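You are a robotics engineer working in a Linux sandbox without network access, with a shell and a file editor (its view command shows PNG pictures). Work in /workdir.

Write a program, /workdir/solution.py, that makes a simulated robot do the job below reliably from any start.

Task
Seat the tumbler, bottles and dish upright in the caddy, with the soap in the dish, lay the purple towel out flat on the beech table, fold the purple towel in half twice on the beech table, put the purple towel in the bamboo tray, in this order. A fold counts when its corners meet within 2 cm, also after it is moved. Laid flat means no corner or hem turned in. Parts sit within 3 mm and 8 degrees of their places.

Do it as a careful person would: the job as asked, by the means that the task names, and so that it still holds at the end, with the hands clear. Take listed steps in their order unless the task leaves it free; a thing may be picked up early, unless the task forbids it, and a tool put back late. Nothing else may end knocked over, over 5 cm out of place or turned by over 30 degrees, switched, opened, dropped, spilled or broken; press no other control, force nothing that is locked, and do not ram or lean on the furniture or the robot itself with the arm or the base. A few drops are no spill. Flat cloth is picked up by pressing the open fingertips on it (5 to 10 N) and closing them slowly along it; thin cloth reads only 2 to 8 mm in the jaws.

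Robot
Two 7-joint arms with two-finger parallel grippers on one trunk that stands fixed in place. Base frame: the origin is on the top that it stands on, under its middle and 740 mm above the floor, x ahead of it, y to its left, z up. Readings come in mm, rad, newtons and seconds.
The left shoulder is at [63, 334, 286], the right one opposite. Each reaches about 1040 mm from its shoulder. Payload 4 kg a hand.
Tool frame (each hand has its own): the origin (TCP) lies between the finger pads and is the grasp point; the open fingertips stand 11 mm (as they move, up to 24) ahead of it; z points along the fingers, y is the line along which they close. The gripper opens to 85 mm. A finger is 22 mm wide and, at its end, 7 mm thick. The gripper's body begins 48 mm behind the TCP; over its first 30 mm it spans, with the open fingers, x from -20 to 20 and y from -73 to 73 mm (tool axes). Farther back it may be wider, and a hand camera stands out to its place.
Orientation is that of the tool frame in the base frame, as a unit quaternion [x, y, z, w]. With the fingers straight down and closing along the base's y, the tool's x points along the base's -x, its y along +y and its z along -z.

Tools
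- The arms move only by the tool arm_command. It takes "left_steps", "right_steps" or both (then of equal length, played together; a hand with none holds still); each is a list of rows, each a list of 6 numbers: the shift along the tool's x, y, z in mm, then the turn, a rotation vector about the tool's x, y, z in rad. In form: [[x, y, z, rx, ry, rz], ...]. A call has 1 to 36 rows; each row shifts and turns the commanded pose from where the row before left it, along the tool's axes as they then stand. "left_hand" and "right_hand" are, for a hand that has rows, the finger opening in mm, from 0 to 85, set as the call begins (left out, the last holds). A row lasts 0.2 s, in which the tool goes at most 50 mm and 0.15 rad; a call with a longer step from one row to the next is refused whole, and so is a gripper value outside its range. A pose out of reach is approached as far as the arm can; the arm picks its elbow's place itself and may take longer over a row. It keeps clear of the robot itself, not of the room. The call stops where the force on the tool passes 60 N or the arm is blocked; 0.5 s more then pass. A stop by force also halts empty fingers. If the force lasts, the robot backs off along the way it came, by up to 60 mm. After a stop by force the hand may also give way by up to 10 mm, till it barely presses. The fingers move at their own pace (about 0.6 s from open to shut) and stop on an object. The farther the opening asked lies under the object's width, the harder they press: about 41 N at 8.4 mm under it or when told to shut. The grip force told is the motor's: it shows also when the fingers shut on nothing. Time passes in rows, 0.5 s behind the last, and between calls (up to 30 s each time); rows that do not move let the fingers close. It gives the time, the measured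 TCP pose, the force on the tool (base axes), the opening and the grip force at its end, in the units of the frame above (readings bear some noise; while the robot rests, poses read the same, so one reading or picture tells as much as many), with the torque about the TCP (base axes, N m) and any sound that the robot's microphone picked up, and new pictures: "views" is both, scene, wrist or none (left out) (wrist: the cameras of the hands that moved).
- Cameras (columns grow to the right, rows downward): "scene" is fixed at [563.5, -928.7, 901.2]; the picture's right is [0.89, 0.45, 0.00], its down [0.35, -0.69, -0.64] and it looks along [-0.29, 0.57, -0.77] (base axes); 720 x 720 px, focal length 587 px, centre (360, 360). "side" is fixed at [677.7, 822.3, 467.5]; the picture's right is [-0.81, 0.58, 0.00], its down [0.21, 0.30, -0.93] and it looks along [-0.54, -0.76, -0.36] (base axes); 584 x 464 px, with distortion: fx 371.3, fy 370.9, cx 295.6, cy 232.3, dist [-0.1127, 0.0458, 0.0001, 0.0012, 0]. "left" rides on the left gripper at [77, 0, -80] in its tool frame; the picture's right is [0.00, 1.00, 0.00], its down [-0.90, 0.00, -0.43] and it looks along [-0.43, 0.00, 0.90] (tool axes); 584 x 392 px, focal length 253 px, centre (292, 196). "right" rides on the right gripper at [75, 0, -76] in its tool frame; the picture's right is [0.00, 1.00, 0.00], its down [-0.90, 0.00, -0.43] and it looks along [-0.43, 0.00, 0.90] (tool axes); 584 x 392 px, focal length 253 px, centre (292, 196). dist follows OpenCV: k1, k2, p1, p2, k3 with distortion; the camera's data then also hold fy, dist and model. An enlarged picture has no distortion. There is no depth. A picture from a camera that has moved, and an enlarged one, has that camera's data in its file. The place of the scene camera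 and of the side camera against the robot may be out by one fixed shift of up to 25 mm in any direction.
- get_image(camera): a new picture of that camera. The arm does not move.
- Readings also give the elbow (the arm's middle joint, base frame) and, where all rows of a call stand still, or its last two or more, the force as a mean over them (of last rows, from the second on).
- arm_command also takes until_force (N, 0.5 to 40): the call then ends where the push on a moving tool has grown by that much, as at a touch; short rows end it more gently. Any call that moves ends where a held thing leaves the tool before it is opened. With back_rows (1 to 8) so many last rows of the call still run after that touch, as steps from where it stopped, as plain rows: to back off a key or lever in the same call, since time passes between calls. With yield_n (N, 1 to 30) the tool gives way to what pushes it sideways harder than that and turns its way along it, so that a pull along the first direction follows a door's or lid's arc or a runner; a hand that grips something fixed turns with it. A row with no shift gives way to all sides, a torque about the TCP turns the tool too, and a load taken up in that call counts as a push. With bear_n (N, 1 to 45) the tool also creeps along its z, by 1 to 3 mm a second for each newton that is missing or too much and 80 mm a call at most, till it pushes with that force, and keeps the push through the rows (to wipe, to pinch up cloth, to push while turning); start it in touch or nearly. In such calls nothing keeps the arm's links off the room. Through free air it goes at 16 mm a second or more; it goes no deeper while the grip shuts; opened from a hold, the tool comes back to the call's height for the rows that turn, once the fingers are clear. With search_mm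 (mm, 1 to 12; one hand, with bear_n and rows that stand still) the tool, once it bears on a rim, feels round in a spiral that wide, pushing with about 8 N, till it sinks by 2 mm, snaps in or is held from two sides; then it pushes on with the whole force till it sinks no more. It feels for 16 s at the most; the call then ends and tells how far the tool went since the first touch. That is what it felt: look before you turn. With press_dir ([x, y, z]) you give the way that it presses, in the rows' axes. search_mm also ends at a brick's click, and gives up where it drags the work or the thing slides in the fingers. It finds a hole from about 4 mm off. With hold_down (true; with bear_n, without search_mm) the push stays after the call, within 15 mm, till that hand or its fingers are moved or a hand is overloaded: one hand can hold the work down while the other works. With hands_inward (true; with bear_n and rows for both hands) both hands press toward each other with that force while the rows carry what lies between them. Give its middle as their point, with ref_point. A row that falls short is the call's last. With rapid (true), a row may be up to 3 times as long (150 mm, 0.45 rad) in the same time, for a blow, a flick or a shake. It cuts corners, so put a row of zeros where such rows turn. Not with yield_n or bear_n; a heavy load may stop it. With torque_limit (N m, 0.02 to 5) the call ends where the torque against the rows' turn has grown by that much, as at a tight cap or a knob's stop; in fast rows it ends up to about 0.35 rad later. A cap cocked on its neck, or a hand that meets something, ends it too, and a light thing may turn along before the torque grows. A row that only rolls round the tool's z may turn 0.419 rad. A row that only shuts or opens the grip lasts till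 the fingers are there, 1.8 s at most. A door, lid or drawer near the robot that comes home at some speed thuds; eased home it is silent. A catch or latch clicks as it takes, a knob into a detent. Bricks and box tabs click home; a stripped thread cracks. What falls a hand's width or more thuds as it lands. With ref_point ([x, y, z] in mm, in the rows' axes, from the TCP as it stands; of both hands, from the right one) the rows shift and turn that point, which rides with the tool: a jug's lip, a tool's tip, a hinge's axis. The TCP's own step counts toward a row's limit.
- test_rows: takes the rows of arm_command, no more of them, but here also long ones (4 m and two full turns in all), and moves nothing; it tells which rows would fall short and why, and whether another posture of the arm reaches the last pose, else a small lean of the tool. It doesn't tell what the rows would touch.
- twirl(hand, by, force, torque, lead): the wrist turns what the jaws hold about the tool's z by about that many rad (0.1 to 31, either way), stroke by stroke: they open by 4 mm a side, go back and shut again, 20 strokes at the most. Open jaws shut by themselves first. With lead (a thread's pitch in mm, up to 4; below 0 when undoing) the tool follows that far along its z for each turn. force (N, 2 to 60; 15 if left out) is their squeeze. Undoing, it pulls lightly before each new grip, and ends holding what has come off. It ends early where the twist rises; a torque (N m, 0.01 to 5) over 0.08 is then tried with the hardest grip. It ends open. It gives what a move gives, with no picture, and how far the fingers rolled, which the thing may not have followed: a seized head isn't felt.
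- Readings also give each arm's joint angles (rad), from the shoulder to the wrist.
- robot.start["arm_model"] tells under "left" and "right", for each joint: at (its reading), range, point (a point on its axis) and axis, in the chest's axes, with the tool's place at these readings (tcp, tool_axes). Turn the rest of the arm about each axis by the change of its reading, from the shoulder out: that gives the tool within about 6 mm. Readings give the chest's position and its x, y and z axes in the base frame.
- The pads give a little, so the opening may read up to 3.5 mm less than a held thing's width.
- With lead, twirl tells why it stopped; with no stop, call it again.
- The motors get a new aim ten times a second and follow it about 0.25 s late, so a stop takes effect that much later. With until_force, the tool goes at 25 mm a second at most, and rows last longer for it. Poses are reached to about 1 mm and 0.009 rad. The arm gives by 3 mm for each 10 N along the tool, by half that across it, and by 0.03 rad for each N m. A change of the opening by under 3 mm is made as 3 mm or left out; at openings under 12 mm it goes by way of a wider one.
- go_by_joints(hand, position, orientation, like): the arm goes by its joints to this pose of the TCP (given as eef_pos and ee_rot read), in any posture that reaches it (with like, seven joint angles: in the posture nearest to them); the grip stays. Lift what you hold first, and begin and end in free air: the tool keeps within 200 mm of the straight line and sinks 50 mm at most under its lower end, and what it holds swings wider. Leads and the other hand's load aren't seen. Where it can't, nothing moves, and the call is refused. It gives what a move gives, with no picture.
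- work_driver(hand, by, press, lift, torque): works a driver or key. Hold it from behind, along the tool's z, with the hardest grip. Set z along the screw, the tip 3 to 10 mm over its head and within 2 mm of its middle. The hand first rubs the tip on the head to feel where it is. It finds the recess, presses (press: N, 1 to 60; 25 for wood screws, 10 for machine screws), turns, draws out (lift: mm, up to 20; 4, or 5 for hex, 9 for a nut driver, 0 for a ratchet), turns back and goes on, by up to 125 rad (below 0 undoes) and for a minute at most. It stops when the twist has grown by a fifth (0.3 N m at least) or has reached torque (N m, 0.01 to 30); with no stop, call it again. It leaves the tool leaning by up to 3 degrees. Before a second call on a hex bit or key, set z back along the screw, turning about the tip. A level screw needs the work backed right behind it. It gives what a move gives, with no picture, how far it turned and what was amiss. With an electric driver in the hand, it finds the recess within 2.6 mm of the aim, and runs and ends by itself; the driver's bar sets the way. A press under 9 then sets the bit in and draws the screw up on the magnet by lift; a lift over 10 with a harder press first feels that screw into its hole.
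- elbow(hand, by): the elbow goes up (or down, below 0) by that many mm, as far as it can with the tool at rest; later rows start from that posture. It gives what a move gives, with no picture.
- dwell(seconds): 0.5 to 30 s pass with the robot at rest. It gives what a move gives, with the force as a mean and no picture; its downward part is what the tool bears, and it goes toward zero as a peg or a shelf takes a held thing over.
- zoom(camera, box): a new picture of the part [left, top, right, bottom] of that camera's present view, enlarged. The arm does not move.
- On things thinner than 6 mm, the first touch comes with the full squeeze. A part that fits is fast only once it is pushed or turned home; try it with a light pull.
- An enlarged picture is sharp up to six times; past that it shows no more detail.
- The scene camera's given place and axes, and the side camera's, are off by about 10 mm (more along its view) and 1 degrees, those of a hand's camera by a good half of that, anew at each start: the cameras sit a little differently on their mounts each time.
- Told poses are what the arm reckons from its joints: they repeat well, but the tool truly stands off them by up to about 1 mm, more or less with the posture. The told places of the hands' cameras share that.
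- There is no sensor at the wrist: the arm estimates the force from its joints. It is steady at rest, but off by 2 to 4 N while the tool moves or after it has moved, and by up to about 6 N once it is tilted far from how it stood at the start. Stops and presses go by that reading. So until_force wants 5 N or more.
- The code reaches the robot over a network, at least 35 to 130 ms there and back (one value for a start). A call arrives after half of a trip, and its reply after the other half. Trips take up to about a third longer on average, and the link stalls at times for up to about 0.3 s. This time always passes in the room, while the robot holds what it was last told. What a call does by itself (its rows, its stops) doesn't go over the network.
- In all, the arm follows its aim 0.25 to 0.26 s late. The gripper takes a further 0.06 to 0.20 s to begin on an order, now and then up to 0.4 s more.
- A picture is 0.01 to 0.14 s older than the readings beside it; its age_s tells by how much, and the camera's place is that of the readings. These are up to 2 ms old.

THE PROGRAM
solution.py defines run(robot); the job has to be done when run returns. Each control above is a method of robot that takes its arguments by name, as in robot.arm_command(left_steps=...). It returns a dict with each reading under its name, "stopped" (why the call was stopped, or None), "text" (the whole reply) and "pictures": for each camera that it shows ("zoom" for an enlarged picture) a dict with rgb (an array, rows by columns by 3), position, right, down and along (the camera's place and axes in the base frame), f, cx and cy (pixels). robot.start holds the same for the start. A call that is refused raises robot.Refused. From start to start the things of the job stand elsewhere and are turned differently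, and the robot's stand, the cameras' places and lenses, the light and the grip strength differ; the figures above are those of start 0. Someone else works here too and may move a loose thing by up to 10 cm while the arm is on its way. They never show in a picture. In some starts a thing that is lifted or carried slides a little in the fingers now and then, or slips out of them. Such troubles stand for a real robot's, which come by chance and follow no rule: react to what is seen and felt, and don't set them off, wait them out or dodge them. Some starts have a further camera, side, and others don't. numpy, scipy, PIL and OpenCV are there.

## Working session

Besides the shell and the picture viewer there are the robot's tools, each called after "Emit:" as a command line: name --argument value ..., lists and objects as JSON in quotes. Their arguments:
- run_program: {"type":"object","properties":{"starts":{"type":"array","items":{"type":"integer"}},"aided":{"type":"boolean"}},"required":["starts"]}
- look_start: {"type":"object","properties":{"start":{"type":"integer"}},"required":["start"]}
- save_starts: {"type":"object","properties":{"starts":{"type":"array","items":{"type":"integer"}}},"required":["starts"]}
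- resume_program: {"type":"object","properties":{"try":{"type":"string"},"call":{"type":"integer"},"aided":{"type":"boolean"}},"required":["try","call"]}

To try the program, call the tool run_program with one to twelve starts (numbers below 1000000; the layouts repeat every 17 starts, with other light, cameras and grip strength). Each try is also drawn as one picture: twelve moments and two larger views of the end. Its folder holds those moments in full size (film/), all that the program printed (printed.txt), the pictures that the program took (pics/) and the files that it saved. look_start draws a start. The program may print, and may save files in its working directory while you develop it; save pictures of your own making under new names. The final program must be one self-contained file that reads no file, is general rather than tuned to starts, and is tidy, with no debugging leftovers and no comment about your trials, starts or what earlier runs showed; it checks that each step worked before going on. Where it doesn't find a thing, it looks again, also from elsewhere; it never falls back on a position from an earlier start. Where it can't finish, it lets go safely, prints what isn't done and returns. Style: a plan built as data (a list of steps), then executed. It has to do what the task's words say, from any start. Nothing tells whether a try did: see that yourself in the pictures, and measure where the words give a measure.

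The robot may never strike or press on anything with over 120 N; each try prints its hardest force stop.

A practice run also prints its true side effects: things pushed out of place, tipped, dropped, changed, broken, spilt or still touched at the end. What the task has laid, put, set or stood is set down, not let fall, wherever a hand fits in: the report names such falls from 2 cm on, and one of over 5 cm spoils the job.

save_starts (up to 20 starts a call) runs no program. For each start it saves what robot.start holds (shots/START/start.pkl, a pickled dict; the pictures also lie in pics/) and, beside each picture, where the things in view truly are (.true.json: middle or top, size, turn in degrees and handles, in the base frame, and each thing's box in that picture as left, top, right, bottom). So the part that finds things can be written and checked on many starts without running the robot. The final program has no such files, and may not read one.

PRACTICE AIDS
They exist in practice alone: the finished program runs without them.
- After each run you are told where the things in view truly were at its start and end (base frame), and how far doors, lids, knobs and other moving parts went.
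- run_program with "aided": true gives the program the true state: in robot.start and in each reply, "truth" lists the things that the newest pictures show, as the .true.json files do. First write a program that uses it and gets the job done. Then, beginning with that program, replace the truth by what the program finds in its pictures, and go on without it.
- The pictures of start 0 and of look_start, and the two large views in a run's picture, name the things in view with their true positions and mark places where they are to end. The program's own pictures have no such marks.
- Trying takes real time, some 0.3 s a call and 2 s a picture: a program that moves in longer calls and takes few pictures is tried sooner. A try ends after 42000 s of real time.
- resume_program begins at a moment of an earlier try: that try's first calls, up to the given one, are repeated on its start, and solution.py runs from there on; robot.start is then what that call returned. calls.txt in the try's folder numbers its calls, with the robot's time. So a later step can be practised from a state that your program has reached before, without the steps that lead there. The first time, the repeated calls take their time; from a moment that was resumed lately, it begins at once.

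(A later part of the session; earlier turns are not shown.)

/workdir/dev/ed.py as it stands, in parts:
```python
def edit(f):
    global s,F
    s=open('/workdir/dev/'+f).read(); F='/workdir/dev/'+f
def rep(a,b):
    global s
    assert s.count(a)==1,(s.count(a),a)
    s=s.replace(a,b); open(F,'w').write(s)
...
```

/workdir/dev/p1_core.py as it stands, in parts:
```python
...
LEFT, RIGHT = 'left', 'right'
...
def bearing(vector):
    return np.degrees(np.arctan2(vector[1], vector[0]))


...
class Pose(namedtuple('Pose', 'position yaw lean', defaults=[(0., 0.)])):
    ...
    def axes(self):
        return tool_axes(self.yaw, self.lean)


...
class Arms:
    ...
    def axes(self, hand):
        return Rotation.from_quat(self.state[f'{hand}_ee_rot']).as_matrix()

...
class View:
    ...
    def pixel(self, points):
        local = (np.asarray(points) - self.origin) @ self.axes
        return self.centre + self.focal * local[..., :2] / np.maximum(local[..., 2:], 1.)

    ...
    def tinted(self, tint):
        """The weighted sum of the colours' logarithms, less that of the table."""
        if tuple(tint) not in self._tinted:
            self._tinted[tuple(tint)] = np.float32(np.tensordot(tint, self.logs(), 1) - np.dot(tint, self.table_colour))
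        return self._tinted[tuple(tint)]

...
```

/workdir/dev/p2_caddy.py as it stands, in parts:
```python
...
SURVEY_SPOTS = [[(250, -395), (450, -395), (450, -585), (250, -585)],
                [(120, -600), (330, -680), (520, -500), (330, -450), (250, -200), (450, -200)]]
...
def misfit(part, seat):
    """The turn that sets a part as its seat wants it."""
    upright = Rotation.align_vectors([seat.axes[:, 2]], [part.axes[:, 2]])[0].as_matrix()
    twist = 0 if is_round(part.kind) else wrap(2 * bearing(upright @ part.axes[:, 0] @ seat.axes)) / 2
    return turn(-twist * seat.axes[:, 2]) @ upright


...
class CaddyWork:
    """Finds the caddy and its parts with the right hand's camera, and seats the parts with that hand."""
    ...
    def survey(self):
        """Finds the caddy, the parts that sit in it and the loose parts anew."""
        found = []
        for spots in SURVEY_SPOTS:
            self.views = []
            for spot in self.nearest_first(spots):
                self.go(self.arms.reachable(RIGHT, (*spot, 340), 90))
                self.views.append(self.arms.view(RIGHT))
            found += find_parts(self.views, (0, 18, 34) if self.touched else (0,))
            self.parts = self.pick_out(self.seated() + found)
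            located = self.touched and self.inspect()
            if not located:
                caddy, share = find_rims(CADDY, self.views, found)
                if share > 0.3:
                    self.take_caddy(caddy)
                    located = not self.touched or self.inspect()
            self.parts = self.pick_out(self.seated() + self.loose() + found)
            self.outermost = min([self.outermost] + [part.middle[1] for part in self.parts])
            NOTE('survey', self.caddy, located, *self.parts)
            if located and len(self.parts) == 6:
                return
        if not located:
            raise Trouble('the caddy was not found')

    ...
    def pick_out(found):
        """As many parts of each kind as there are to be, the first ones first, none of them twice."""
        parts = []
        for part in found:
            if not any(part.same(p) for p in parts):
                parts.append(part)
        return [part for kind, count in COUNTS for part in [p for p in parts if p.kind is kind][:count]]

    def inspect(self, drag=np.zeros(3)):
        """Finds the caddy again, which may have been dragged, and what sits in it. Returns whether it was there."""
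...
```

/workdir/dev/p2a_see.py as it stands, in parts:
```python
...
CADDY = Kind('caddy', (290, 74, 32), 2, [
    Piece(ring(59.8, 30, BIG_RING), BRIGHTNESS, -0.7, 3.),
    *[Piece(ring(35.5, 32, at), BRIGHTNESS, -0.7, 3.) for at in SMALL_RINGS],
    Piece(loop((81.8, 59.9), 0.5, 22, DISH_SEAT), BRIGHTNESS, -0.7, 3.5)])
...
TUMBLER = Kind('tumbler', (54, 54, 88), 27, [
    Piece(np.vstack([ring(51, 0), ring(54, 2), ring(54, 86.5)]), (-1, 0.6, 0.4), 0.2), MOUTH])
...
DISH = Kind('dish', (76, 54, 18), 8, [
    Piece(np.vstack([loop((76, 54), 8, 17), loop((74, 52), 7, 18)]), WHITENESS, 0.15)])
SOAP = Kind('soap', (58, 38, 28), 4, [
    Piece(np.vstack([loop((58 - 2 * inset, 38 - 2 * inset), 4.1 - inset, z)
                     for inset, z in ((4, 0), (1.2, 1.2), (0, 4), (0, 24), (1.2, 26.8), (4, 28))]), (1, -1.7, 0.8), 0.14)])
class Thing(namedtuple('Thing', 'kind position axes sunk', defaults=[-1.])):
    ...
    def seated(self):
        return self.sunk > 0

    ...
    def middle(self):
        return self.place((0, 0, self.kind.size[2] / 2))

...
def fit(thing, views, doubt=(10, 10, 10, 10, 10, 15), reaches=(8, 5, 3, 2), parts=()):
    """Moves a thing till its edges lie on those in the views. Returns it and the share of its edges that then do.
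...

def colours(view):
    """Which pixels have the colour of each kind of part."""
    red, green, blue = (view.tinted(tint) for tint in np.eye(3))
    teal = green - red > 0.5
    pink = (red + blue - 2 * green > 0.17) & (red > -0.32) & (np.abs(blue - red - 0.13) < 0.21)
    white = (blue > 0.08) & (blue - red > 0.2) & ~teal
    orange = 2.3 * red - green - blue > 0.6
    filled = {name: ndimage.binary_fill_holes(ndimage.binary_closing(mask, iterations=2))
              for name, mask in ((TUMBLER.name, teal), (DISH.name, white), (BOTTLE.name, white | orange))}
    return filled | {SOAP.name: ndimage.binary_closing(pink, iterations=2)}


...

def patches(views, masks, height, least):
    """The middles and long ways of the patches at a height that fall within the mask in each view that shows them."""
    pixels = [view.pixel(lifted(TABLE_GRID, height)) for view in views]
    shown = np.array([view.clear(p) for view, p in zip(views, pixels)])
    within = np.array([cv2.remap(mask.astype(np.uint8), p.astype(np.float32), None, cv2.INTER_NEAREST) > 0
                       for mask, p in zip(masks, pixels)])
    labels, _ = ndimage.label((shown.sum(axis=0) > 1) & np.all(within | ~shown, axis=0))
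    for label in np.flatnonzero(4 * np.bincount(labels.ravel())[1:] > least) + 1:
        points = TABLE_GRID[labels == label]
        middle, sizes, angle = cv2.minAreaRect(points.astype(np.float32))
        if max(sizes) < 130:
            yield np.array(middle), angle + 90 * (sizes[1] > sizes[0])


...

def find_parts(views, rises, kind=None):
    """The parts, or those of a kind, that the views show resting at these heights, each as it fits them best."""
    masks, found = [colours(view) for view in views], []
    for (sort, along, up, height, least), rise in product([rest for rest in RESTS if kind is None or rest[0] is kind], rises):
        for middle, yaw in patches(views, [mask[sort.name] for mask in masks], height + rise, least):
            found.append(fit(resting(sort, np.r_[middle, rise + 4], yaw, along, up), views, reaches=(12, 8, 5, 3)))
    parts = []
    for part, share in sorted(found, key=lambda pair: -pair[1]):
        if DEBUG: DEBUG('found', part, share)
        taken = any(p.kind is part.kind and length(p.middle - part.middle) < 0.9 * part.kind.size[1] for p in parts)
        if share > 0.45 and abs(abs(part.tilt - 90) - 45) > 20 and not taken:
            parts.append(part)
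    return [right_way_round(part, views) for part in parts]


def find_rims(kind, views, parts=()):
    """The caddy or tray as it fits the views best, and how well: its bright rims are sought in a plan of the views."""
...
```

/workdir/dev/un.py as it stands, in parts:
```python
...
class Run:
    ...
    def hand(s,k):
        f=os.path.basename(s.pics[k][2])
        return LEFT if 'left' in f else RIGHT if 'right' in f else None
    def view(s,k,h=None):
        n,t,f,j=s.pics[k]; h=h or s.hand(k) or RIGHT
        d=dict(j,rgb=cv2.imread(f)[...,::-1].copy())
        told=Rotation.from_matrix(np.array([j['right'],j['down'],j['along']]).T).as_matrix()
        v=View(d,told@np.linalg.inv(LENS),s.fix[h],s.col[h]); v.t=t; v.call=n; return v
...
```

```bash
cd /workdir; cat runs/039_start102/printed.txt; cat dev/ld.py; cat > /tmp/b1.py <<'E'
exec(open('/workdir/dev/un.py').read())
R=Run('039_start102')
for k,p in enumerate(R.pics):
    if p[1]>150: print(k,p[0],round(p[1]),os.path.basename(p[2]),np.round(p[3]['position']).tolist())
E
python3 /tmp/b1.py | head -60
```

```text
16 s, done: calibrate the hand cameras
57 s, done: find the caddy and its parts
93 s, done: seat part 1 of 6 in the caddy
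168 s, done: seat part 2 of 6 in the caddy
204 s, done: seat part 3 of 6 in the caddy
230 s, done: seat part 4 of 6 in the caddy
258 s, done: seat part 5 of 6 in the caddy
Step "seat part 6 of 6 in the caddy": stopped in row 4 (right hand): the held thing left the tool; the commanded pose is now the measured one
Step "seat part 6 of 6 in the caddy": stopped in row 6 (right hand): the held thing left the tool; the commanded pose is now the measured one
Step "seat part 6 of 6 in the caddy": no loose part was found
Step "seat part 6 of 6 in the caddy": no loose part was found
Step "seat part 6 of 6 in the caddy": no loose part was found
Step "seat part 6 of 6 in the caddy": no loose part was found
Step "seat part 6 of 6 in the caddy": no loose part was found
Step "seat part 6 of 6 in the caddy": no loose part was found
Not done: seat part 6 of 6 in the caddy; find the tray; lay the towel out flat; fold the towel in half; fold the towel in half again; put the towel in the tray; free the view of the caddy; see that the parts still sit in the caddy; take the hands clear.
# loads the library parts and saved pictures for offline work
import pickle,glob,sys,os,numpy as np,cv2
exec(''.join(open('/workdir/dev/'+f).read() for f in ('p1_core.py','p2a_see.py','p2_caddy.py','p3_towel.py','p4_plan.py') if os.path.exists('/workdir/dev/'+f)))
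np.set_printoptions(precision=1,suppress=True,linewidth=200)
def load(f,fix=None):
    d=pickle.load(open(f,'rb')); h=d.get('camera') or {'r':'right','l':'left'}[os.path.basename(f)[0]]
    if h in HANDS: v=View(d,Rotation.from_quat(d['last'][h+'_ee_rot']).as_matrix(),np.zeros(6) if fix is None else d['fix'][h] if fix is True else fix)
    else: v=View(d,np.eye(3),np.zeros(6))
    if 'colour' in d and h in HANDS: v.table_colour=d['colour'][h]
    v.d=d; v.hand=h; v.truth=d.get('truth') or d['last'].get('truth') or []
    return v
def towel(v): return next((np.array(t['own_corners']) for t in v.truth if 'own_corners' in t),None)

KINDS={'caddy':CADDY,'tumbler':TUMBLER,'bottle':BOTTLE,'dish':DISH,'soap':SOAP}
def err(p,truth):
    T=[t for t in truth if t['name'].split()[-1]==p.kind.name]
    if not T: return 'no truth'
    t=min(T,key=lambda t:length(t['centre']-p.middle)); e=p.middle-t['centre']
    s=f"{p.kind.name[:4]} e({e[0]:.1f},{e[1]:.1f},{e[2]:.1f}) tilt {p.tilt:.1f}/{t['tilt']}"
    if p.kind.size[0]!=p.kind.size[1]: s+=f" yaw {wrap(2*(bearing(p.axes[:,1])-t['yaw']))/2:.1f}"
    return s
def draw(v,things):
    im=v.rgb.copy()
    for p in things:
        for pc in p.kind.pieces:
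            pts,n,found,ok=find_edges(v,p,pc,2)
            for q,o in zip(v.pixel(p.place(pts)),ok): cv2.circle(im,tuple(np.int32(q*16)),12,(0,255,0) if o else (255,0,0),-1,16,4)
    return im
def true_thing(t):
    k=KINDS[t['name'].split()[-1]]; R=turn((0,0,t['yaw']+90))
    if t['tilt']==90: R=turn((0,0,t['yaw']+90))@turn((0,90,0))
    return Thing(k,np.array(t['centre'])-k.size[2]/2*R[:,2],R)
33 81 156 101_zoom.png [294.0, -362.0, 123.0]
34 87 166 108_zoom.png [321.0, -337.0, 313.0]
35 89 168 110_zoom.png [400.0, -446.0, 321.0]
36 91 170 112_zoom.png [546.0, -572.0, 293.0]
37 93 172 114_zoom.png [386.0, -764.0, 295.0]
38 95 178 117_zoom.png [407.0, -644.0, 195.0]
39 99 189 122_zoom.png [235.0, -237.0, 117.0]
40 105 202 129_zoom.png [322.0, -333.0, 314.0]
41 107 204 131_zoom.png [400.0, -445.0, 320.0]
42 109 206 133_zoom.png [420.0, -432.0, 288.0]
43 111 208 135_zoom.png [271.0, -638.0, 289.0]
44 113 212 137_zoom.png [338.0, -537.0, 207.0]
45 117 219 142_zoom.png [361.0, -398.0, 199.0]
46 123 229 149_zoom.png [400.0, -445.0, 320.0]
47 125 230 151_zoom.png [321.0, -335.0, 315.0]
48 127 233 153_zoom.png [432.0, -507.0, 293.0]
49 129 235 155_zoom.png [262.0, -690.0, 295.0]
50 131 237 157_zoom.png [353.0, -590.0, 207.0]
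51 135 245 162_zoom.png [376.0, -298.0, 201.0]
52 141 256 169_zoom.png [402.0, -445.0, 318.0]
53 143 258 171_zoom.png [319.0, -335.0, 315.0]
54 146 263 174_zoom.png [357.0, -567.0, 289.0]
55 148 266 176_zoom.png [139.0, -698.0, 290.0]
56 150 268 178_zoom.png [240.0, -632.0, 214.0]
57 158 279 187_right.png [250.0, -662.0, 420.0]
58 160 282 189_right.png [450.0, -663.0, 420.0]
59 162 284 191_right.png [451.0, -472.0, 419.0]
60 164 286 194_right.png [250.0, -473.0, 419.0]
61 166 296 196_zoom.png [320.0, -336.0, 314.0]
62 168 298 198_zoom.png [401.0, -445.0, 320.0]
63 170 300 200_zoom.png [362.0, -560.0, 290.0]
64 172 303 203_zoom.png [152.0, -699.0, 291.0]
65 174 306 205_zoom.png [247.0, -629.0, 213.0]
66 182 317 213_right.png [250.0, -472.0, 420.0]
67 184 320 216_right.png [448.0, -473.0, 420.0]
68 186 321 218_right.png [450.0, -663.0, 418.0]
69 188 324 220_right.png [251.0, -663.0, 420.0]
70 190 331 222_zoom.png [400.0, -445.0, 319.0]
71 192 333 224_zoom.png [320.0, -337.0, 314.0]
72 194 335 226_right.png [451.0, -278.0, 419.0]
73 196 337 229_right.png [249.0, -277.0, 418.0]
74 198 339 231_right.png [330.0, -527.0, 420.0]
75 200 341 233_right.png [520.0, -576.0, 419.0]
76 202 344 235_right.png [329.0, -757.0, 420.0]
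77 204 345 237_right.png [120.0, -677.0, 420.0]
78 206 360 240_zoom.png [401.0, -447.0, 320.0]
79 208 362 242_zoom.png [321.0, -336.0, 313.0]
80 211 365 245_right.png [250.0, -472.0, 420.0]
81 213 367 247_right.png [450.0, -473.0, 419.0]
82 215 369 249_right.png [450.0, -662.0, 420.0]
83 217 371 251_right.png [250.0, -662.0, 420.0]
84 219 379 253_zoom.png [402.0, -447.0, 318.0]
85 221 380 256_zoom.png [320.0, -337.0, 314.0]
86 223 383 258_right.png [451.0, -278.0, 419.0]
87 225 385 260_right.png [248.0, -277.0, 420.0]
88 227 387 262_right.png [331.0, -528.0, 418.0]
89 229 389 264_right.png [520.0, -577.0, 420.0]
90 231 391 266_right.png [330.0, -758.0, 419.0]
91 233 393 268_right.png [120.0, -678.0, 419.0]
92 235 407 271_zoom.png [401.0, -449.0, 318.0]
```

```bash
cd /workdir; cat > /tmp/b1.py <<'E'
exec(open('/workdir/dev/un.py').read())
R=Run('039_start102')
ims=[R.view(k).rgb for k in (57,58,59,60,66,67,68,69)]
im=np.vstack([np.hstack(ims[i:i+2]) for i in (2,4,6)])
cv2.imwrite('/tmp/m.png',im[...,::-1])
def DEBUG(*a):
    if a[0]=='found': p=a[1]; print('  ',p.kind.name,p.middle,round(p.tilt),round(a[2],2))
for ks in ((57,58,59,60),(66,67,68,69),(72,73,74,75,76,77)):
    print(ks)
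    vs=[R.view(k) for k in ks]
    ps=find_parts(vs,(0,18,34),TUMBLER)
    print([(p.middle,p.tilt) for p in ps])
E
python3 /tmp/b1.py
```

```text
(57, 58, 59, 60)
   tumbler [ 211.7 -561.9   50. ] 1 0.89
   tumbler [ 211.6 -561.9   49.8] 1 0.89
   tumbler [ 211.1 -562.    48.8] 179 0.8
   tumbler [ 211.2 -562.4   49.1] 179 0.75
[(array([ 211.7, -561.9,   50. ]), np.float64(1.475943444383898))]
(66, 67, 68, 69)
[]
(72, 73, 74, 75, 76, 77)
[]
```

View /tmp/m.png

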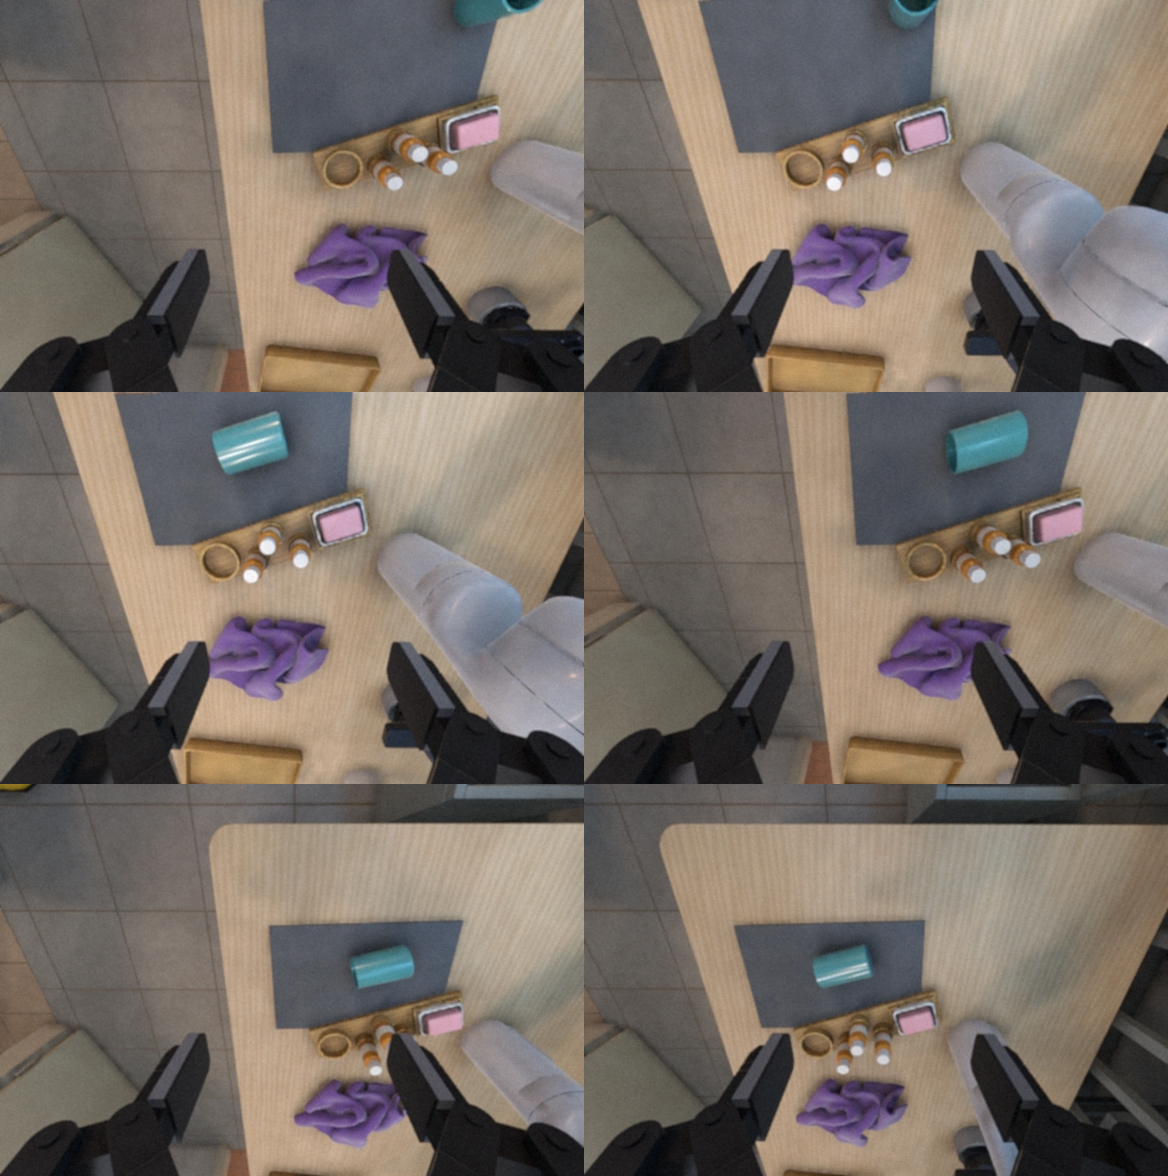

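```bash
cd /workdir; cat > /tmp/b1.py <<'E'
exec(open('/workdir/dev/un.py').read())
R=Run('039_start102')
rows=[]
for k in (66,67,68,69):
    v=R.view(k); m=colours(v)['tumbler']
    c=v.pixel(np.array([309,-502,33.])).astype(int)
    x0,y0=max(c[0]-60,0),max(c[1]-45,0)
    a=v.rgb[y0:y0+90,x0:x0+120]; b=np.repeat(m[y0:y0+90,x0:x0+120,None],3,2).astype(np.uint8)*255
    r,g,bl=(v.tinted(t) for t in np.eye(3))
    d=np.repeat(np.clip((g-r)[y0:y0+90,x0:x0+120,None]*200,0,255),3,2).astype(np.uint8)
    rows.append(cv2.resize(np.vstack([a,b,d]),None,fx=2.5,fy=2.5,interpolation=cv2.INTER_NEAREST))
    print(np.round((g-r)[c[1]-30:c[1]+30:2,c[0]],2).tolist())
cv2.imwrite('/tmp/m.png',np.hstack(rows)[...,::-1])
E
python3 /tmp/b1.py
```

```text
[0.18000000715255737, 0.20999999344348907, 0.2800000011920929, 0.4099999964237213, 0.550000011920929, 0.6000000238418579, 0.5600000023841858, 0.4699999988079071, 0.4399999976158142, 0.5099999904632568, 0.5899999737739563, 0.6100000143051147, 0.5400000214576721, 0.3400000035762787, 0.20000000298023224, 0.23000000417232513, 0.2800000011920929, 0.28999999165534973, 0.4099999964237213, 0.4399999976158142, 0.27000001072883606, 0.25, 0.4099999964237213, 0.6000000238418579, 0.6499999761581421, 0.6000000238418579, 0.5199999809265137, 0.3400000035762787, 0.20000000298023224, 0.17000000178813934]
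[0.17000000178813934, 0.17000000178813934, 0.1899999976158142, 0.27000001072883606, 0.41999998688697815, 0.5699999928474426, 0.6299999952316284, 0.6499999761581421, 0.6399999856948853, 0.6399999856948853, 0.6899999976158142, 0.7099999785423279, 0.7099999785423279, 0.6899999976158142, 0.6499999761581421, 0.6499999761581421, 0.6899999976158142, 0.7300000190734863, 0.7300000190734863, 0.7099999785423279, 0.699999988079071, 0.7099999785423279, 0.6800000071525574, 0.6499999761581421, 0.6000000238418579, 0.49000000953674316, 0.3400000035762787, 0.20000000298023224, 0.17000000178813934, 0.17000000178813934]
[0.20000000298023224, 0.20000000298023224, 0.1899999976158142, 0.18000000715255737, 0.18000000715255737, 0.17000000178813934, 0.3199999928474426, 0.4699999988079071, 0.5600000023841858, 0.6100000143051147, 0.6299999952316284, 0.5600000023841858, 0.49000000953674316, 0.49000000953674316, 0.6100000143051147, 0.6800000071525574, 0.6700000166893005, 0.6600000262260437, 0.6800000071525574, 0.699999988079071, 0.699999988079071, 0.6899999976158142, 0.6200000047683716, 0.46000000834465027, 0.30000001192092896, 0.20000000298023224, 0.18000000715255737, 0.18000000715255737, 0.1899999976158142, 0.1899999976158142]
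[0.20999999344348907, 0.1899999976158142, 0.18000000715255737, 0.18000000715255737, 0.18000000715255737, 0.20000000298023224, 0.33000001311302185, 0.44999998807907104, 0.5400000214576721, 0.6100000143051147, 0.6200000047683716, 0.5699999928474426, 0.5699999928474426, 0.6299999952316284, 0.6299999952316284, 0.5199999809265137, 0.3700000047683716, 0.27000001072883606, 0.23000000417232513, 0.33000001311302185, 0.4099999964237213, 0.4399999976158142, 0.49000000953674316, 0.38999998569488525, 0.25999999046325684, 0.18000000715255737, 0.18000000715255737, 0.18000000715255737, 0.17000000178813934, 0.20000000298023224]
```

View /tmp/m.png

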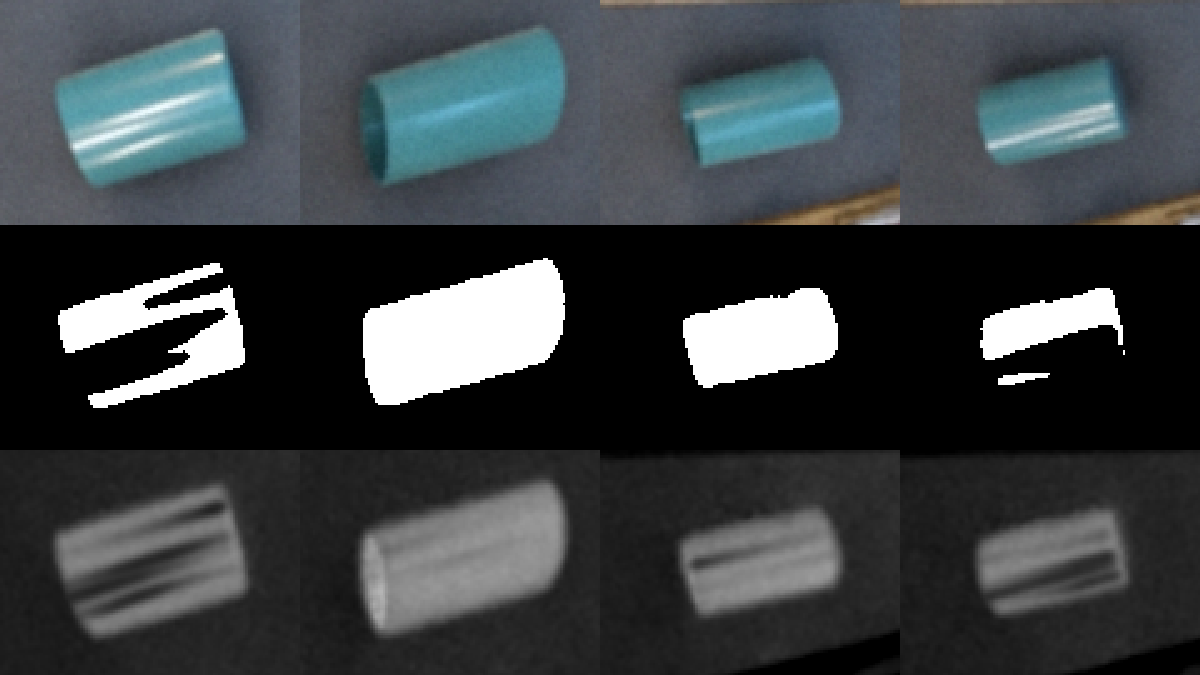

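```bash
cd /workdir; cat dev/ed.py; cp dev/p2a_see.py dev/old/p2a_039.py; cp dev/p2_caddy.py dev/old/p2_039.py; cp dev/p3_towel.py dev/old/p3_039.py; cp dev/p4_plan.py dev/old/p4_039.py
python3 - <<'E'
exec(open('/workdir/dev/ed.py').read())
edit('p2a_see.py')
rep('''def colours(view):
    """Which pixels have the colour of each kind of part."""
    red, green, blue = (view.tinted(tint) for tint in np.eye(3))
    teal = green - red > 0.5
''','''def hulls(mask):
    """A mask with the convex hull of each of its clusters filled in, as glare splits a glossy thing into strips."""
    labels, _ = ndimage.label(ndimage.binary_dilation(mask, iterations=7))
    filled = np.zeros(mask.shape, np.uint8)
    for label in np.unique(labels[mask]):
        cv2.fillConvexPoly(filled, cv2.convexHull(cv2.findNonZero(np.uint8(mask & (labels == label)))), 1)
    return filled > 0


def colours(view):
    """Which pixels have the colour of each kind of part."""
    red, green, blue = (view.tinted(tint) for tint in np.eye(3))
    teal = hulls(ndimage.binary_opening(green - red > 0.5))
''')
rep('''def patches(views, masks, height, least):
    """The middles and long ways of the patches at a height that fall within the mask in each view that shows them."""''',
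'''def patches(views, masks, height, least, spare):
    """The middles and long ways of the patches at a height that fall within the mask in two views or more,
    and in all but `spare` of the views that show them."""''')
rep('''    labels, _ = ndimage.label((shown.sum(axis=0) > 1) & np.all(within | ~shown, axis=0))''',
'''    labels, _ = ndimage.label(np.sum(within & shown, axis=0) >= np.maximum(shown.sum(axis=0) - spare, 2))''')
rep('def find_parts(views, rises, kind=None):','def find_parts(views, rises, kind=None, spare=0):')
rep('height + rise, least):','height + rise, least, spare):')
E
cat > /tmp/b1.py <<'E'
exec(open('/workdir/dev/un.py').read())
import time
R=Run('039_start102')
def DEBUG(*a):
    if a[0]=='found' and a[1].kind is TUMBLER: p=a[1]; print('  ',p.kind.name,p.middle,round(p.tilt),round(a[2],2))
for ks in ((57,58,59,60),(66,67,68,69),(72,73,74,75,76,77)):
  for spare in (0,1):
    print(ks,spare)
    vs=[R.view(k) for k in ks]; t=time.time()
    ps=find_parts(vs,(0,18,34),spare=spare)
    print(round(time.time()-t,1),[(p.kind.name,p.middle.round().tolist(),round(p.tilt),round(bearing(p.axes[:,2]))) for p in ps])
E
python3 /tmp/b1.py
```

```text
def edit(f):
    global s,F
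    s=open('/workdir/dev/'+f).read(); F='/workdir/dev/'+f
def rep(a,b):
    global s
    assert s.count(a)==1,(s.count(a),a)
    s=s.replace(a,b); open(F,'w').write(s)
def cut(a,b,new):
    global s
    i=s.index(a); j=s.index(b,i); s=s[:i]+new+s[j:]; open(F,'w').write(s)
(57, 58, 59, 60) 0
   tumbler [ 211.4 -561.8   49.7] 1 0.89
   tumbler [ 211.5 -562.2   49.8] 1 0.84
   tumbler [ 211.1 -562.    48.8] 179 0.79
   tumbler [ 211.1 -562.6   48.8] 179 0.71
7.9 [('tumbler', [211.0, -562.0, 50.0], 1, -177), ('soap', [182.0, -401.0, 40.0], 9, 176), ('bottle', [312.0, -343.0, 61.0], 4, 119), ('bottle', [242.0, -365.0, 60.0], 3, 118), ('bottle', [287.0, -385.0, 60.0], 5, 109)]
(57, 58, 59, 60) 1
   tumbler [ 211.5 -561.9   49.8] 1 0.88
   tumbler [ 211.5 -562.2   49.8] 1 0.84
   tumbler [ 211.1 -562.    48.9] 179 0.8
   tumbler [ 211.1 -562.6   48.8] 179 0.71
   tumbler [ 216.2 -562.8   75.2] 77 0.24
   tumbler [ 217.7 -562.2   76.1] 99 0.19
8.6 [('soap', [182.0, -401.0, 42.0], 23, 112), ('tumbler', [211.0, -562.0, 50.0], 1, -167), ('bottle', [312.0, -343.0, 60.0], 4, 118), ('bottle', [242.0, -365.0, 60.0], 3, 117), ('bottle', [287.0, -385.0, 60.0], 5, 111)]
(66, 67, 68, 69) 0
   tumbler [ 306.6 -503.4   31.3] 90 0.89
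   tumbler [ 305.8 -503.5   30. ] 93 0.89
   tumbler [ 307.7 -503.3   31.7] 91 0.83
   tumbler [ 307.7 -503.2   31.9] 90 0.81
7.5 [('tumbler', [307.0, -503.0, 31.0], 90, 15), ('soap', [182.0, -400.0, 40.0], 10, -177), ('bottle', [312.0, -343.0, 61.0], 5, 112), ('bottle', [284.0, -381.0, 61.0], 3, -36), ('bottle', [242.0, -365.0, 60.0], 3, 108)]
(66, 67, 68, 69) 1
   tumbler [ 306.6 -503.4   31.5] 90 0.89
   tumbler [ 306.5 -503.4   31.5] 90 0.88
   tumbler [ 306.2 -503.5   30.9] 91 0.87
   tumbler [ 307.8 -503.5   32.3] 91 0.83
   tumbler [ 307.7 -503.2   31.6] 90 0.82
   tumbler [ 308.  -503.6   33.2] 91 0.78
   tumbler [ 314.9 -512.9   53.7] 167 0.21
   tumbler [ 314.5 -515.4   53.5] 9 0.07
8.6 [('tumbler', [307.0, -503.0, 31.0], 90, 15), ('soap', [182.0, -400.0, 41.0], 12, 155), ('bottle', [312.0, -343.0, 61.0], 4, 108), ('bottle', [285.0, -381.0, 62.0], 2, -41), ('bottle', [242.0, -365.0, 60.0], 3, 104)]
(72, 73, 74, 75, 76, 77) 0
   tumbler [ 308.1 -503.9   33. ] 91 0.79
   tumbler [ 308.1 -503.9   32.9] 91 0.78
   tumbler [ 307.7 -503.9   33.1] 94 0.74
   tumbler [ 307.4 -503.8   32.8] 93 0.74
11.2 [('soap', [181.0, -400.0, 39.0], 12, -121), ('tumbler', [308.0, -504.0, 33.0], 91, 14), ('bottle', [312.0, -343.0, 61.0], 4, 106), ('bottle', [243.0, -365.0, 59.0], 4, 134), ('bottle', [282.0, -379.0, 61.0], 9, -47)]
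(72, 73, 74, 75, 76, 77) 1
   tumbler [ 308.1 -504.    33.4] 91 0.8
   tumbler [ 308.  -503.9   32.9] 91 0.78
   tumbler [ 307.5 -503.8   33. ] 93 0.78
   tumbler [ 308.2 -503.8   33.2] 91 0.77
   tumbler [ 307.5 -503.8   32.9] 93 0.77
   tumbler [ 307.4 -503.8   32.9] 93 0.74
   tumbler [ 307.4 -516.8   41.5] 174 0.19
   tumbler [ 311.8 -508.7   42.1] 15 0.17
11.2 [('soap', [181.0, -400.0, 41.0], 23, 105), ('tumbler', [308.0, -504.0, 33.0], 91, 15), ('bottle', [312.0, -343.0, 61.0], 4, 110), ('bottle', [243.0, -364.0, 60.0], 4, 137), ('bottle', [285.0, -381.0, 60.0], 2, -64)]
```

```bash
cd /workdir; python3 - <<'E'
exec(open('/workdir/dev/ed.py').read())
edit('p2_caddy.py')
rep('''        for spots in SURVEY_SPOTS:
            self.views = []''','''        for spare, spots in enumerate(SURVEY_SPOTS):
            self.views = []''')
rep("(0, 18, 34) if self.touched else (0,))","(0, 18, 34) if self.touched else (0,), spare=spare)")
E
cat runs/039_start99/printed.txt | cut -c1-200; cat > /tmp/b1.py <<'E'
exec(open('/workdir/dev/un.py').read())
R=Run('039_start99')
for k,p in enumerate(R.pics):
    if 50<p[1]<560: print(k,p[0],round(p[1]),os.path.basename(p[2]),np.round(p[3]['position']).tolist())
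E
python3 /tmp/b1.py | awk '{printf "%s | ", $0} NR%2==0{print ""}' | head -70
```

```text
16 s, done: calibrate the hand cameras
81 s, done: find the caddy and its parts
111 s, done: seat part 1 of 6 in the caddy
144 s, done: seat part 2 of 6 in the caddy
171 s, done: seat part 3 of 6 in the caddy
200 s, done: seat part 4 of 6 in the caddy
Step "seat part 5 of 6 in the caddy": the hand finds no way to move the soap
488 s, done: seat part 5 of 6 in the caddy
517 s, done: seat part 6 of 6 in the caddy
525 s, done: find the tray
685 s, done: lay the towel out flat
725 s, done: fold the towel in half
759 s, done: fold the towel in half again
814 s, done: put the towel in the tray
817 s, done: free the view of the caddy
822 s, done: see that the parts still sit in the caddy
825 s, done: take the hands clear
The job is done.
17 33 52 039_right.png [451.0, -278.0, 419.0] | 18 35 61 042_zoom.png [394.0, -278.0, 227.0] | 
19 38 65 045_zoom.png [329.0, -538.0, 312.0] | 20 41 70 049_zoom.png [413.0, -496.0, 244.0] | 
21 43 72 051_zoom.png [440.0, -246.0, 329.0] | 22 45 75 054_zoom.png [351.0, -410.0, 230.0] | 
23 47 81 057_zoom.png [363.0, -318.0, 230.0] | 24 49 86 059_zoom.png [554.0, -531.0, 295.0] | 
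25 51 88 062_zoom.png [406.0, -735.0, 295.0] | 26 53 90 064_zoom.png [491.0, -679.0, 126.0] | 
27 57 99 070_zoom.png [304.0, -366.0, 118.0] | 28 63 109 077_zoom.png [323.0, -344.0, 319.0] | 
29 65 112 080_zoom.png [382.0, -470.0, 320.0] | 30 67 114 082_zoom.png [670.0, -516.0, 293.0] | 
31 69 116 084_zoom.png [553.0, -735.0, 296.0] | 32 71 121 087_zoom.png [635.0, -527.0, 137.0] | 
33 75 132 092_zoom.png [304.0, -365.0, 135.0] | 34 81 142 099_zoom.png [323.0, -344.0, 319.0] | 
35 83 144 101_zoom.png [381.0, -472.0, 319.0] | 36 85 146 103_zoom.png [383.0, -434.0, 277.0] | 
37 87 148 105_zoom.png [205.0, -636.0, 276.0] | 38 89 151 108_zoom.png [288.0, -516.0, 190.0] | 
39 93 159 113_zoom.png [393.0, -398.0, 182.0] | 40 99 170 120_zoom.png [382.0, -473.0, 318.0] | 
41 101 171 122_zoom.png [322.0, -343.0, 320.0] | 42 103 174 124_zoom.png [586.0, -367.0, 294.0] | 
43 105 176 126_zoom.png [510.0, -605.0, 295.0] | 44 107 178 129_zoom.png [549.0, -481.0, 206.0] | 
45 111 187 133_zoom.png [406.0, -320.0, 198.0] | 46 117 198 140_zoom.png [380.0, -472.0, 319.0] | 
47 119 200 143_zoom.png [322.0, -343.0, 320.0] | 48 121 202 145_zoom.png [341.0, -599.0, 294.0] | 
49 123 204 147_zoom.png [118.0, -714.0, 293.0] | 50 125 207 149_zoom.png [249.0, -665.0, 184.0] | 
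51 129 215 154_zoom.png [349.0, -394.0, 182.0] | 52 135 225 161_zoom.png [322.0, -343.0, 320.0] | 
53 137 227 163_zoom.png [381.0, -471.0, 319.0] | 54 140 232 166_zoom.png [397.0, -299.0, 278.0] | 
55 142 234 168_zoom.png [315.0, -553.0, 276.0] | 56 144 240 171_zoom.png [344.0, -364.0, 205.0] | 
57 152 260 180_zoom.png [314.0, -553.0, 277.0] | 58 154 262 182_zoom.png [397.0, -301.0, 276.0] | 
59 156 266 184_zoom.png [358.0, -307.0, 212.0] | 60 164 282 193_zoom.png [314.0, -553.0, 277.0] | 
61 166 284 196_zoom.png [396.0, -299.0, 276.0] | 62 168 287 198_zoom.png [443.0, -453.0, 295.0] | 
63 170 289 200_zoom.png [294.0, -657.0, 295.0] | 64 172 291 202_zoom.png [458.0, -628.0, 294.0] | 
65 174 294 204_zoom.png [553.0, -399.0, 296.0] | 66 176 296 206_zoom.png [610.0, -521.0, 295.0] | 
67 178 298 208_zoom.png [479.0, -736.0, 293.0] | 68 181 302 212_right.png [249.0, -661.0, 420.0] | 
69 183 304 214_right.png [449.0, -662.0, 420.0] | 70 185 306 216_right.png [450.0, -473.0, 420.0] | 
71 187 308 218_right.png [250.0, -471.0, 419.0] | 72 189 316 221_zoom.png [381.0, -474.0, 320.0] | 
73 191 318 223_zoom.png [322.0, -344.0, 319.0] | 74 193 321 225_right.png [450.0, -277.0, 420.0] | 
75 195 323 227_right.png [249.0, -278.0, 418.0] | 76 197 326 229_right.png [330.0, -528.0, 419.0] | 
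77 199 328 231_right.png [521.0, -577.0, 420.0] | 78 201 330 233_right.png [328.0, -757.0, 419.0] | 
79 203 332 235_right.png [120.0, -676.0, 421.0] | 80 205 344 238_zoom.png [382.0, -473.0, 320.0] | 
81 207 347 240_zoom.png [322.0, -344.0, 320.0] | 82 209 350 242_zoom.png [398.0, -298.0, 276.0] | 
83 211 352 244_zoom.png [315.0, -552.0, 279.0] | 84 213 355 246_zoom.png [392.0, -272.0, 208.0] | 
85 221 370 255_zoom.png [315.0, -554.0, 278.0] | 86 223 373 257_zoom.png [397.0, -299.0, 276.0] | 
87 226 378 260_zoom.png [304.0, -352.0, 149.0] | 88 230 386 265_zoom.png [310.0, -348.0, 120.0] | 
89 236 395 271_zoom.png [322.0, -339.0, 319.0] | 90 238 398 273_zoom.png [382.0, -467.0, 320.0] | 
91 240 401 275_zoom.png [506.0, -358.0, 295.0] | 92 242 404 277_zoom.png [420.0, -592.0, 295.0] | 
93 244 407 280_zoom.png [464.0, -478.0, 206.0] | 94 248 415 284_zoom.png [369.0, -329.0, 197.0] | 
95 254 426 290_zoom.png [381.0, -470.0, 319.0] | 96 256 428 292_zoom.png [322.0, -341.0, 321.0] | 
97 258 430 295_zoom.png [554.0, -397.0, 294.0] | 98 260 433 297_zoom.png [459.0, -627.0, 295.0] | 
99 262 436 299_zoom.png [504.0, -515.0, 206.0] | 100 266 445 303_zoom.png [404.0, -295.0, 191.0] | 
101 272 457 310_zoom.png [322.0, -339.0, 320.0] | 102 274 458 312_zoom.png [380.0, -470.0, 319.0] | 
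103 276 461 314_zoom.png [611.0, -522.0, 296.0] | 104 278 463 316_zoom.png [478.0, -734.0, 295.0] | 
105 280 466 318_zoom.png [562.0, -632.0, 184.0] | 106 284 476 322_zoom.png [344.0, -367.0, 184.0] | 
107 290 487 329_zoom.png [322.0, -340.0, 320.0] | 108 292 488 331_zoom.png [381.0, -470.0, 319.0] | 
109 294 491 333_zoom.png [442.0, -453.0, 294.0] | 110 296 494 335_zoom.png [296.0, -655.0, 294.0] | 
111 298 497 337_zoom.png [373.0, -548.0, 213.0] | 112 302 504 341_zoom.png [462.0, -304.0, 200.0] | 
113 308 515 348_zoom.png [383.0, -470.0, 319.0] | 114 310 517 350_zoom.png [320.0, -340.0, 320.0] | 
115 313 524 353_left.png [390.0, 396.0, 419.0] | 116 315 525 355_left.png [389.0, 286.0, 420.0] | 
117 317 530 357_right.png [328.0, 38.0, 449.0] | 118 325 555 366_right.png [440.0, -320.0, 219.0] | 
119 328 558 369_right.png [359.0, -320.0, 218.0] | 120 330 559 371_right.png [520.0, -320.0, 216.0] | 
```

```bash
cd /workdir; cat > /tmp/b1.py <<'E'
exec(open('/workdir/dev/un.py').read())
R=Run('039_start99')
ims=[]
for k in (46,50,51,52,53,54,55,56,57,59,60,72,84,85,87,88,89,94,95,101):
    im=cv2.imread(R.pics[k][2]); s=300/max(im.shape[:2]); im=cv2.resize(im,None,fx=s,fy=s,interpolation=cv2.INTER_AREA)
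    c=np.zeros((260,300,3),np.uint8); im=im[:260]; c[:im.shape[0],:im.shape[1]]=im
    cv2.putText(c,f'{k} t{R.pics[k][1]:.0f}',(3,16),0,0.55,(0,255,255),2); ims.append(c)
cv2.imwrite('/tmp/m.png',np.vstack([np.hstack(ims[i:i+5]) for i in range(0,20,5)]))
E
python3 /tmp/b1.py
```

```text
(no output)
```

View /tmp/m.png

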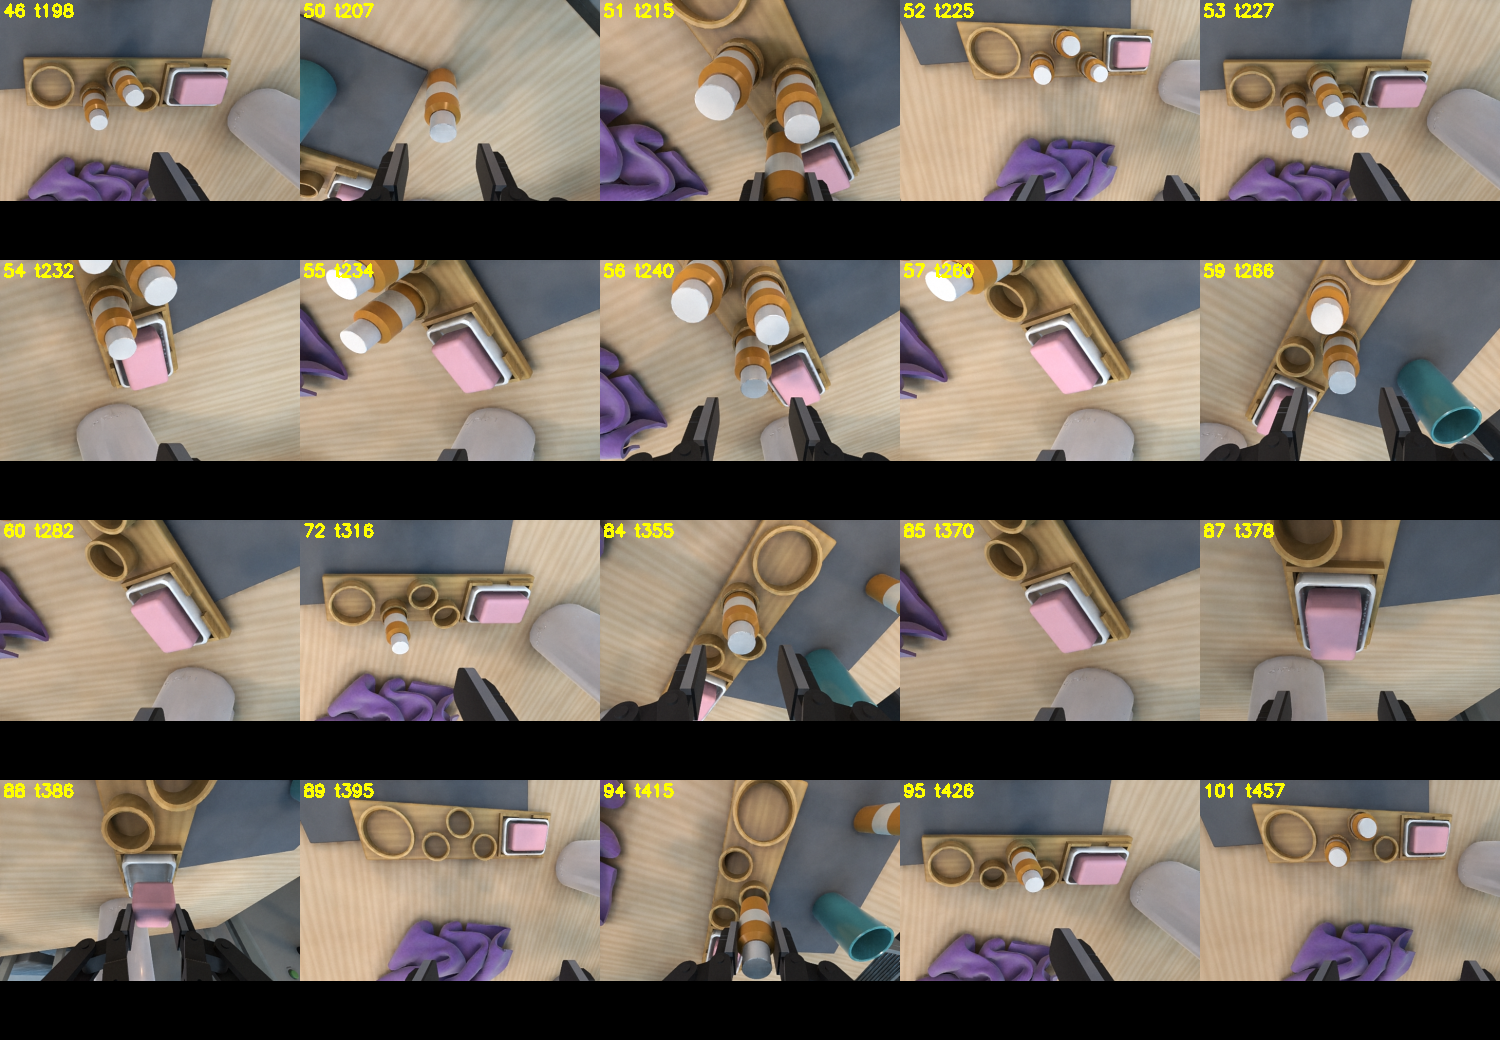

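```bash
cd /workdir; cat > /tmp/b2.py <<'E'
exec(open('/workdir/dev/un.py').read())
import sys
class A: pass
def replay(d):
    R=Run(d)
    sv=[k for k in range(8,30) if R.hand(k)==RIGHT][:4]
    vs=[R.view(k) for k in sv]
    found=find_parts(vs,(0,))
    caddy,share=find_rims(CADDY,vs,found)
    W=CaddyWork(A()); W.caddy=caddy; W.parts=W.pick_out(found)
    # measure_up refinement
    k0=next(k for k in range(sv[0],60) if R.hand(k) is None)
    vs=[R.view(k) for k in range(k0-4,k0)]+[R.view(k) for k in range(k0,k0+6)]
    W.caddy,share=fit(W.caddy,vs,(5,5,4,4,2,2,3,3,3,0.4,0.4,0.3),(5,3,2,2),W.parts)
    R.fix[RIGHT]=vs[0].fix
    W.parts=[]
    ks=[k for k in range(k0+6,len(R.pics)-1) if R.hand(k) is None and R.hand(k+1) is None and all(310<R.pics[j][3]['position'][2]<325 for j in (k,k+1))]
    for k in ks:
        W.side_views=lambda: [R.view(k),R.view(k+1)]
        log=[]
        global sits_in
        def si(part,seat):
            e=(part.middle-seat.middle)@seat.axes; a=np.degrees(Rotation.from_matrix(misfit(part,seat)).magnitude())
            ok=sits0(part,seat)
            if part.kind in (SOAP,DISH) or not ok: log.append(f'{part.kind.name} {e} a{a:.1f} {"" if ok else "NO"}')
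            return ok
        sits_in=si
        ok=W.inspect()
        if log: print(d[-3:],round(R.pics[k][1]),ok,len(W.seated()),*log)
sits0=sits_in
for s in sys.argv[1:]: replay('039_start'+s)
E
python3 /tmp/b2.py 99
```

```text
t99 109 True 1 dish [-0.2 -0.9  1. ] a0.7 
t99 142 True 2 dish [-0.5 -1.1  1.1] a0.9  soap [-1.4 -0.5  1.8] a0.8 
t99 170 True 3 dish [-0.3 -1.1  0.6] a0.4  soap [-1.5 -0.5  1.3] a0.5 
t99 198 True 4 dish [-0.4 -1.1  1. ] a1.0  soap [-1.3 -0.9  1.7] a0.6 
t99 225 True 4 dish [-0.6  0.1  1.1] a2.2  soap [-2.8  0.9 -0.5] a0.7 NO
t99 316 True 2 dish [ 0.1 -0.2  1.8] a1.5  soap [-3.6  1.2 -0.5] a0.9 NO
t99 344 True 2 dish [ 0.2 -0.4  1.7] a1.7  soap [-3.4  1.2 -0.6] a0.8 NO
t99 395 True 2 dish [-0.7  0.8  1.1] a1.6  soap [-1.3  0.2 -1. ] a1.2 
t99 426 True 3 dish [-0.9  0.8  0.6] a0.8  soap [-1.2  1.3 -1.2] a1.0 
t99 457 True 4 dish [-1.   0.9  0.5] a1.3  soap [-1.1  1.  -1.2] a1.4 
t99 487 True 5 dish [-1.   1.7  1. ] a1.8  soap [-1.1  1.4 -1.3] a0.8 
t99 515 True 6 dish [-0.8  1.7  1. ] a2.4  soap [-0.9  1.5 -0.6] a1.4 
t99 814 True 6 dish [ 0.6 -0.   3.3] a2.2  soap [-0.1  1.1  1.4] a1.1 
t99 820 True 6 dish [-1.   2.5 -0.7] a2.0  soap [-0.6  2.  -2. ] a0.9 
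```

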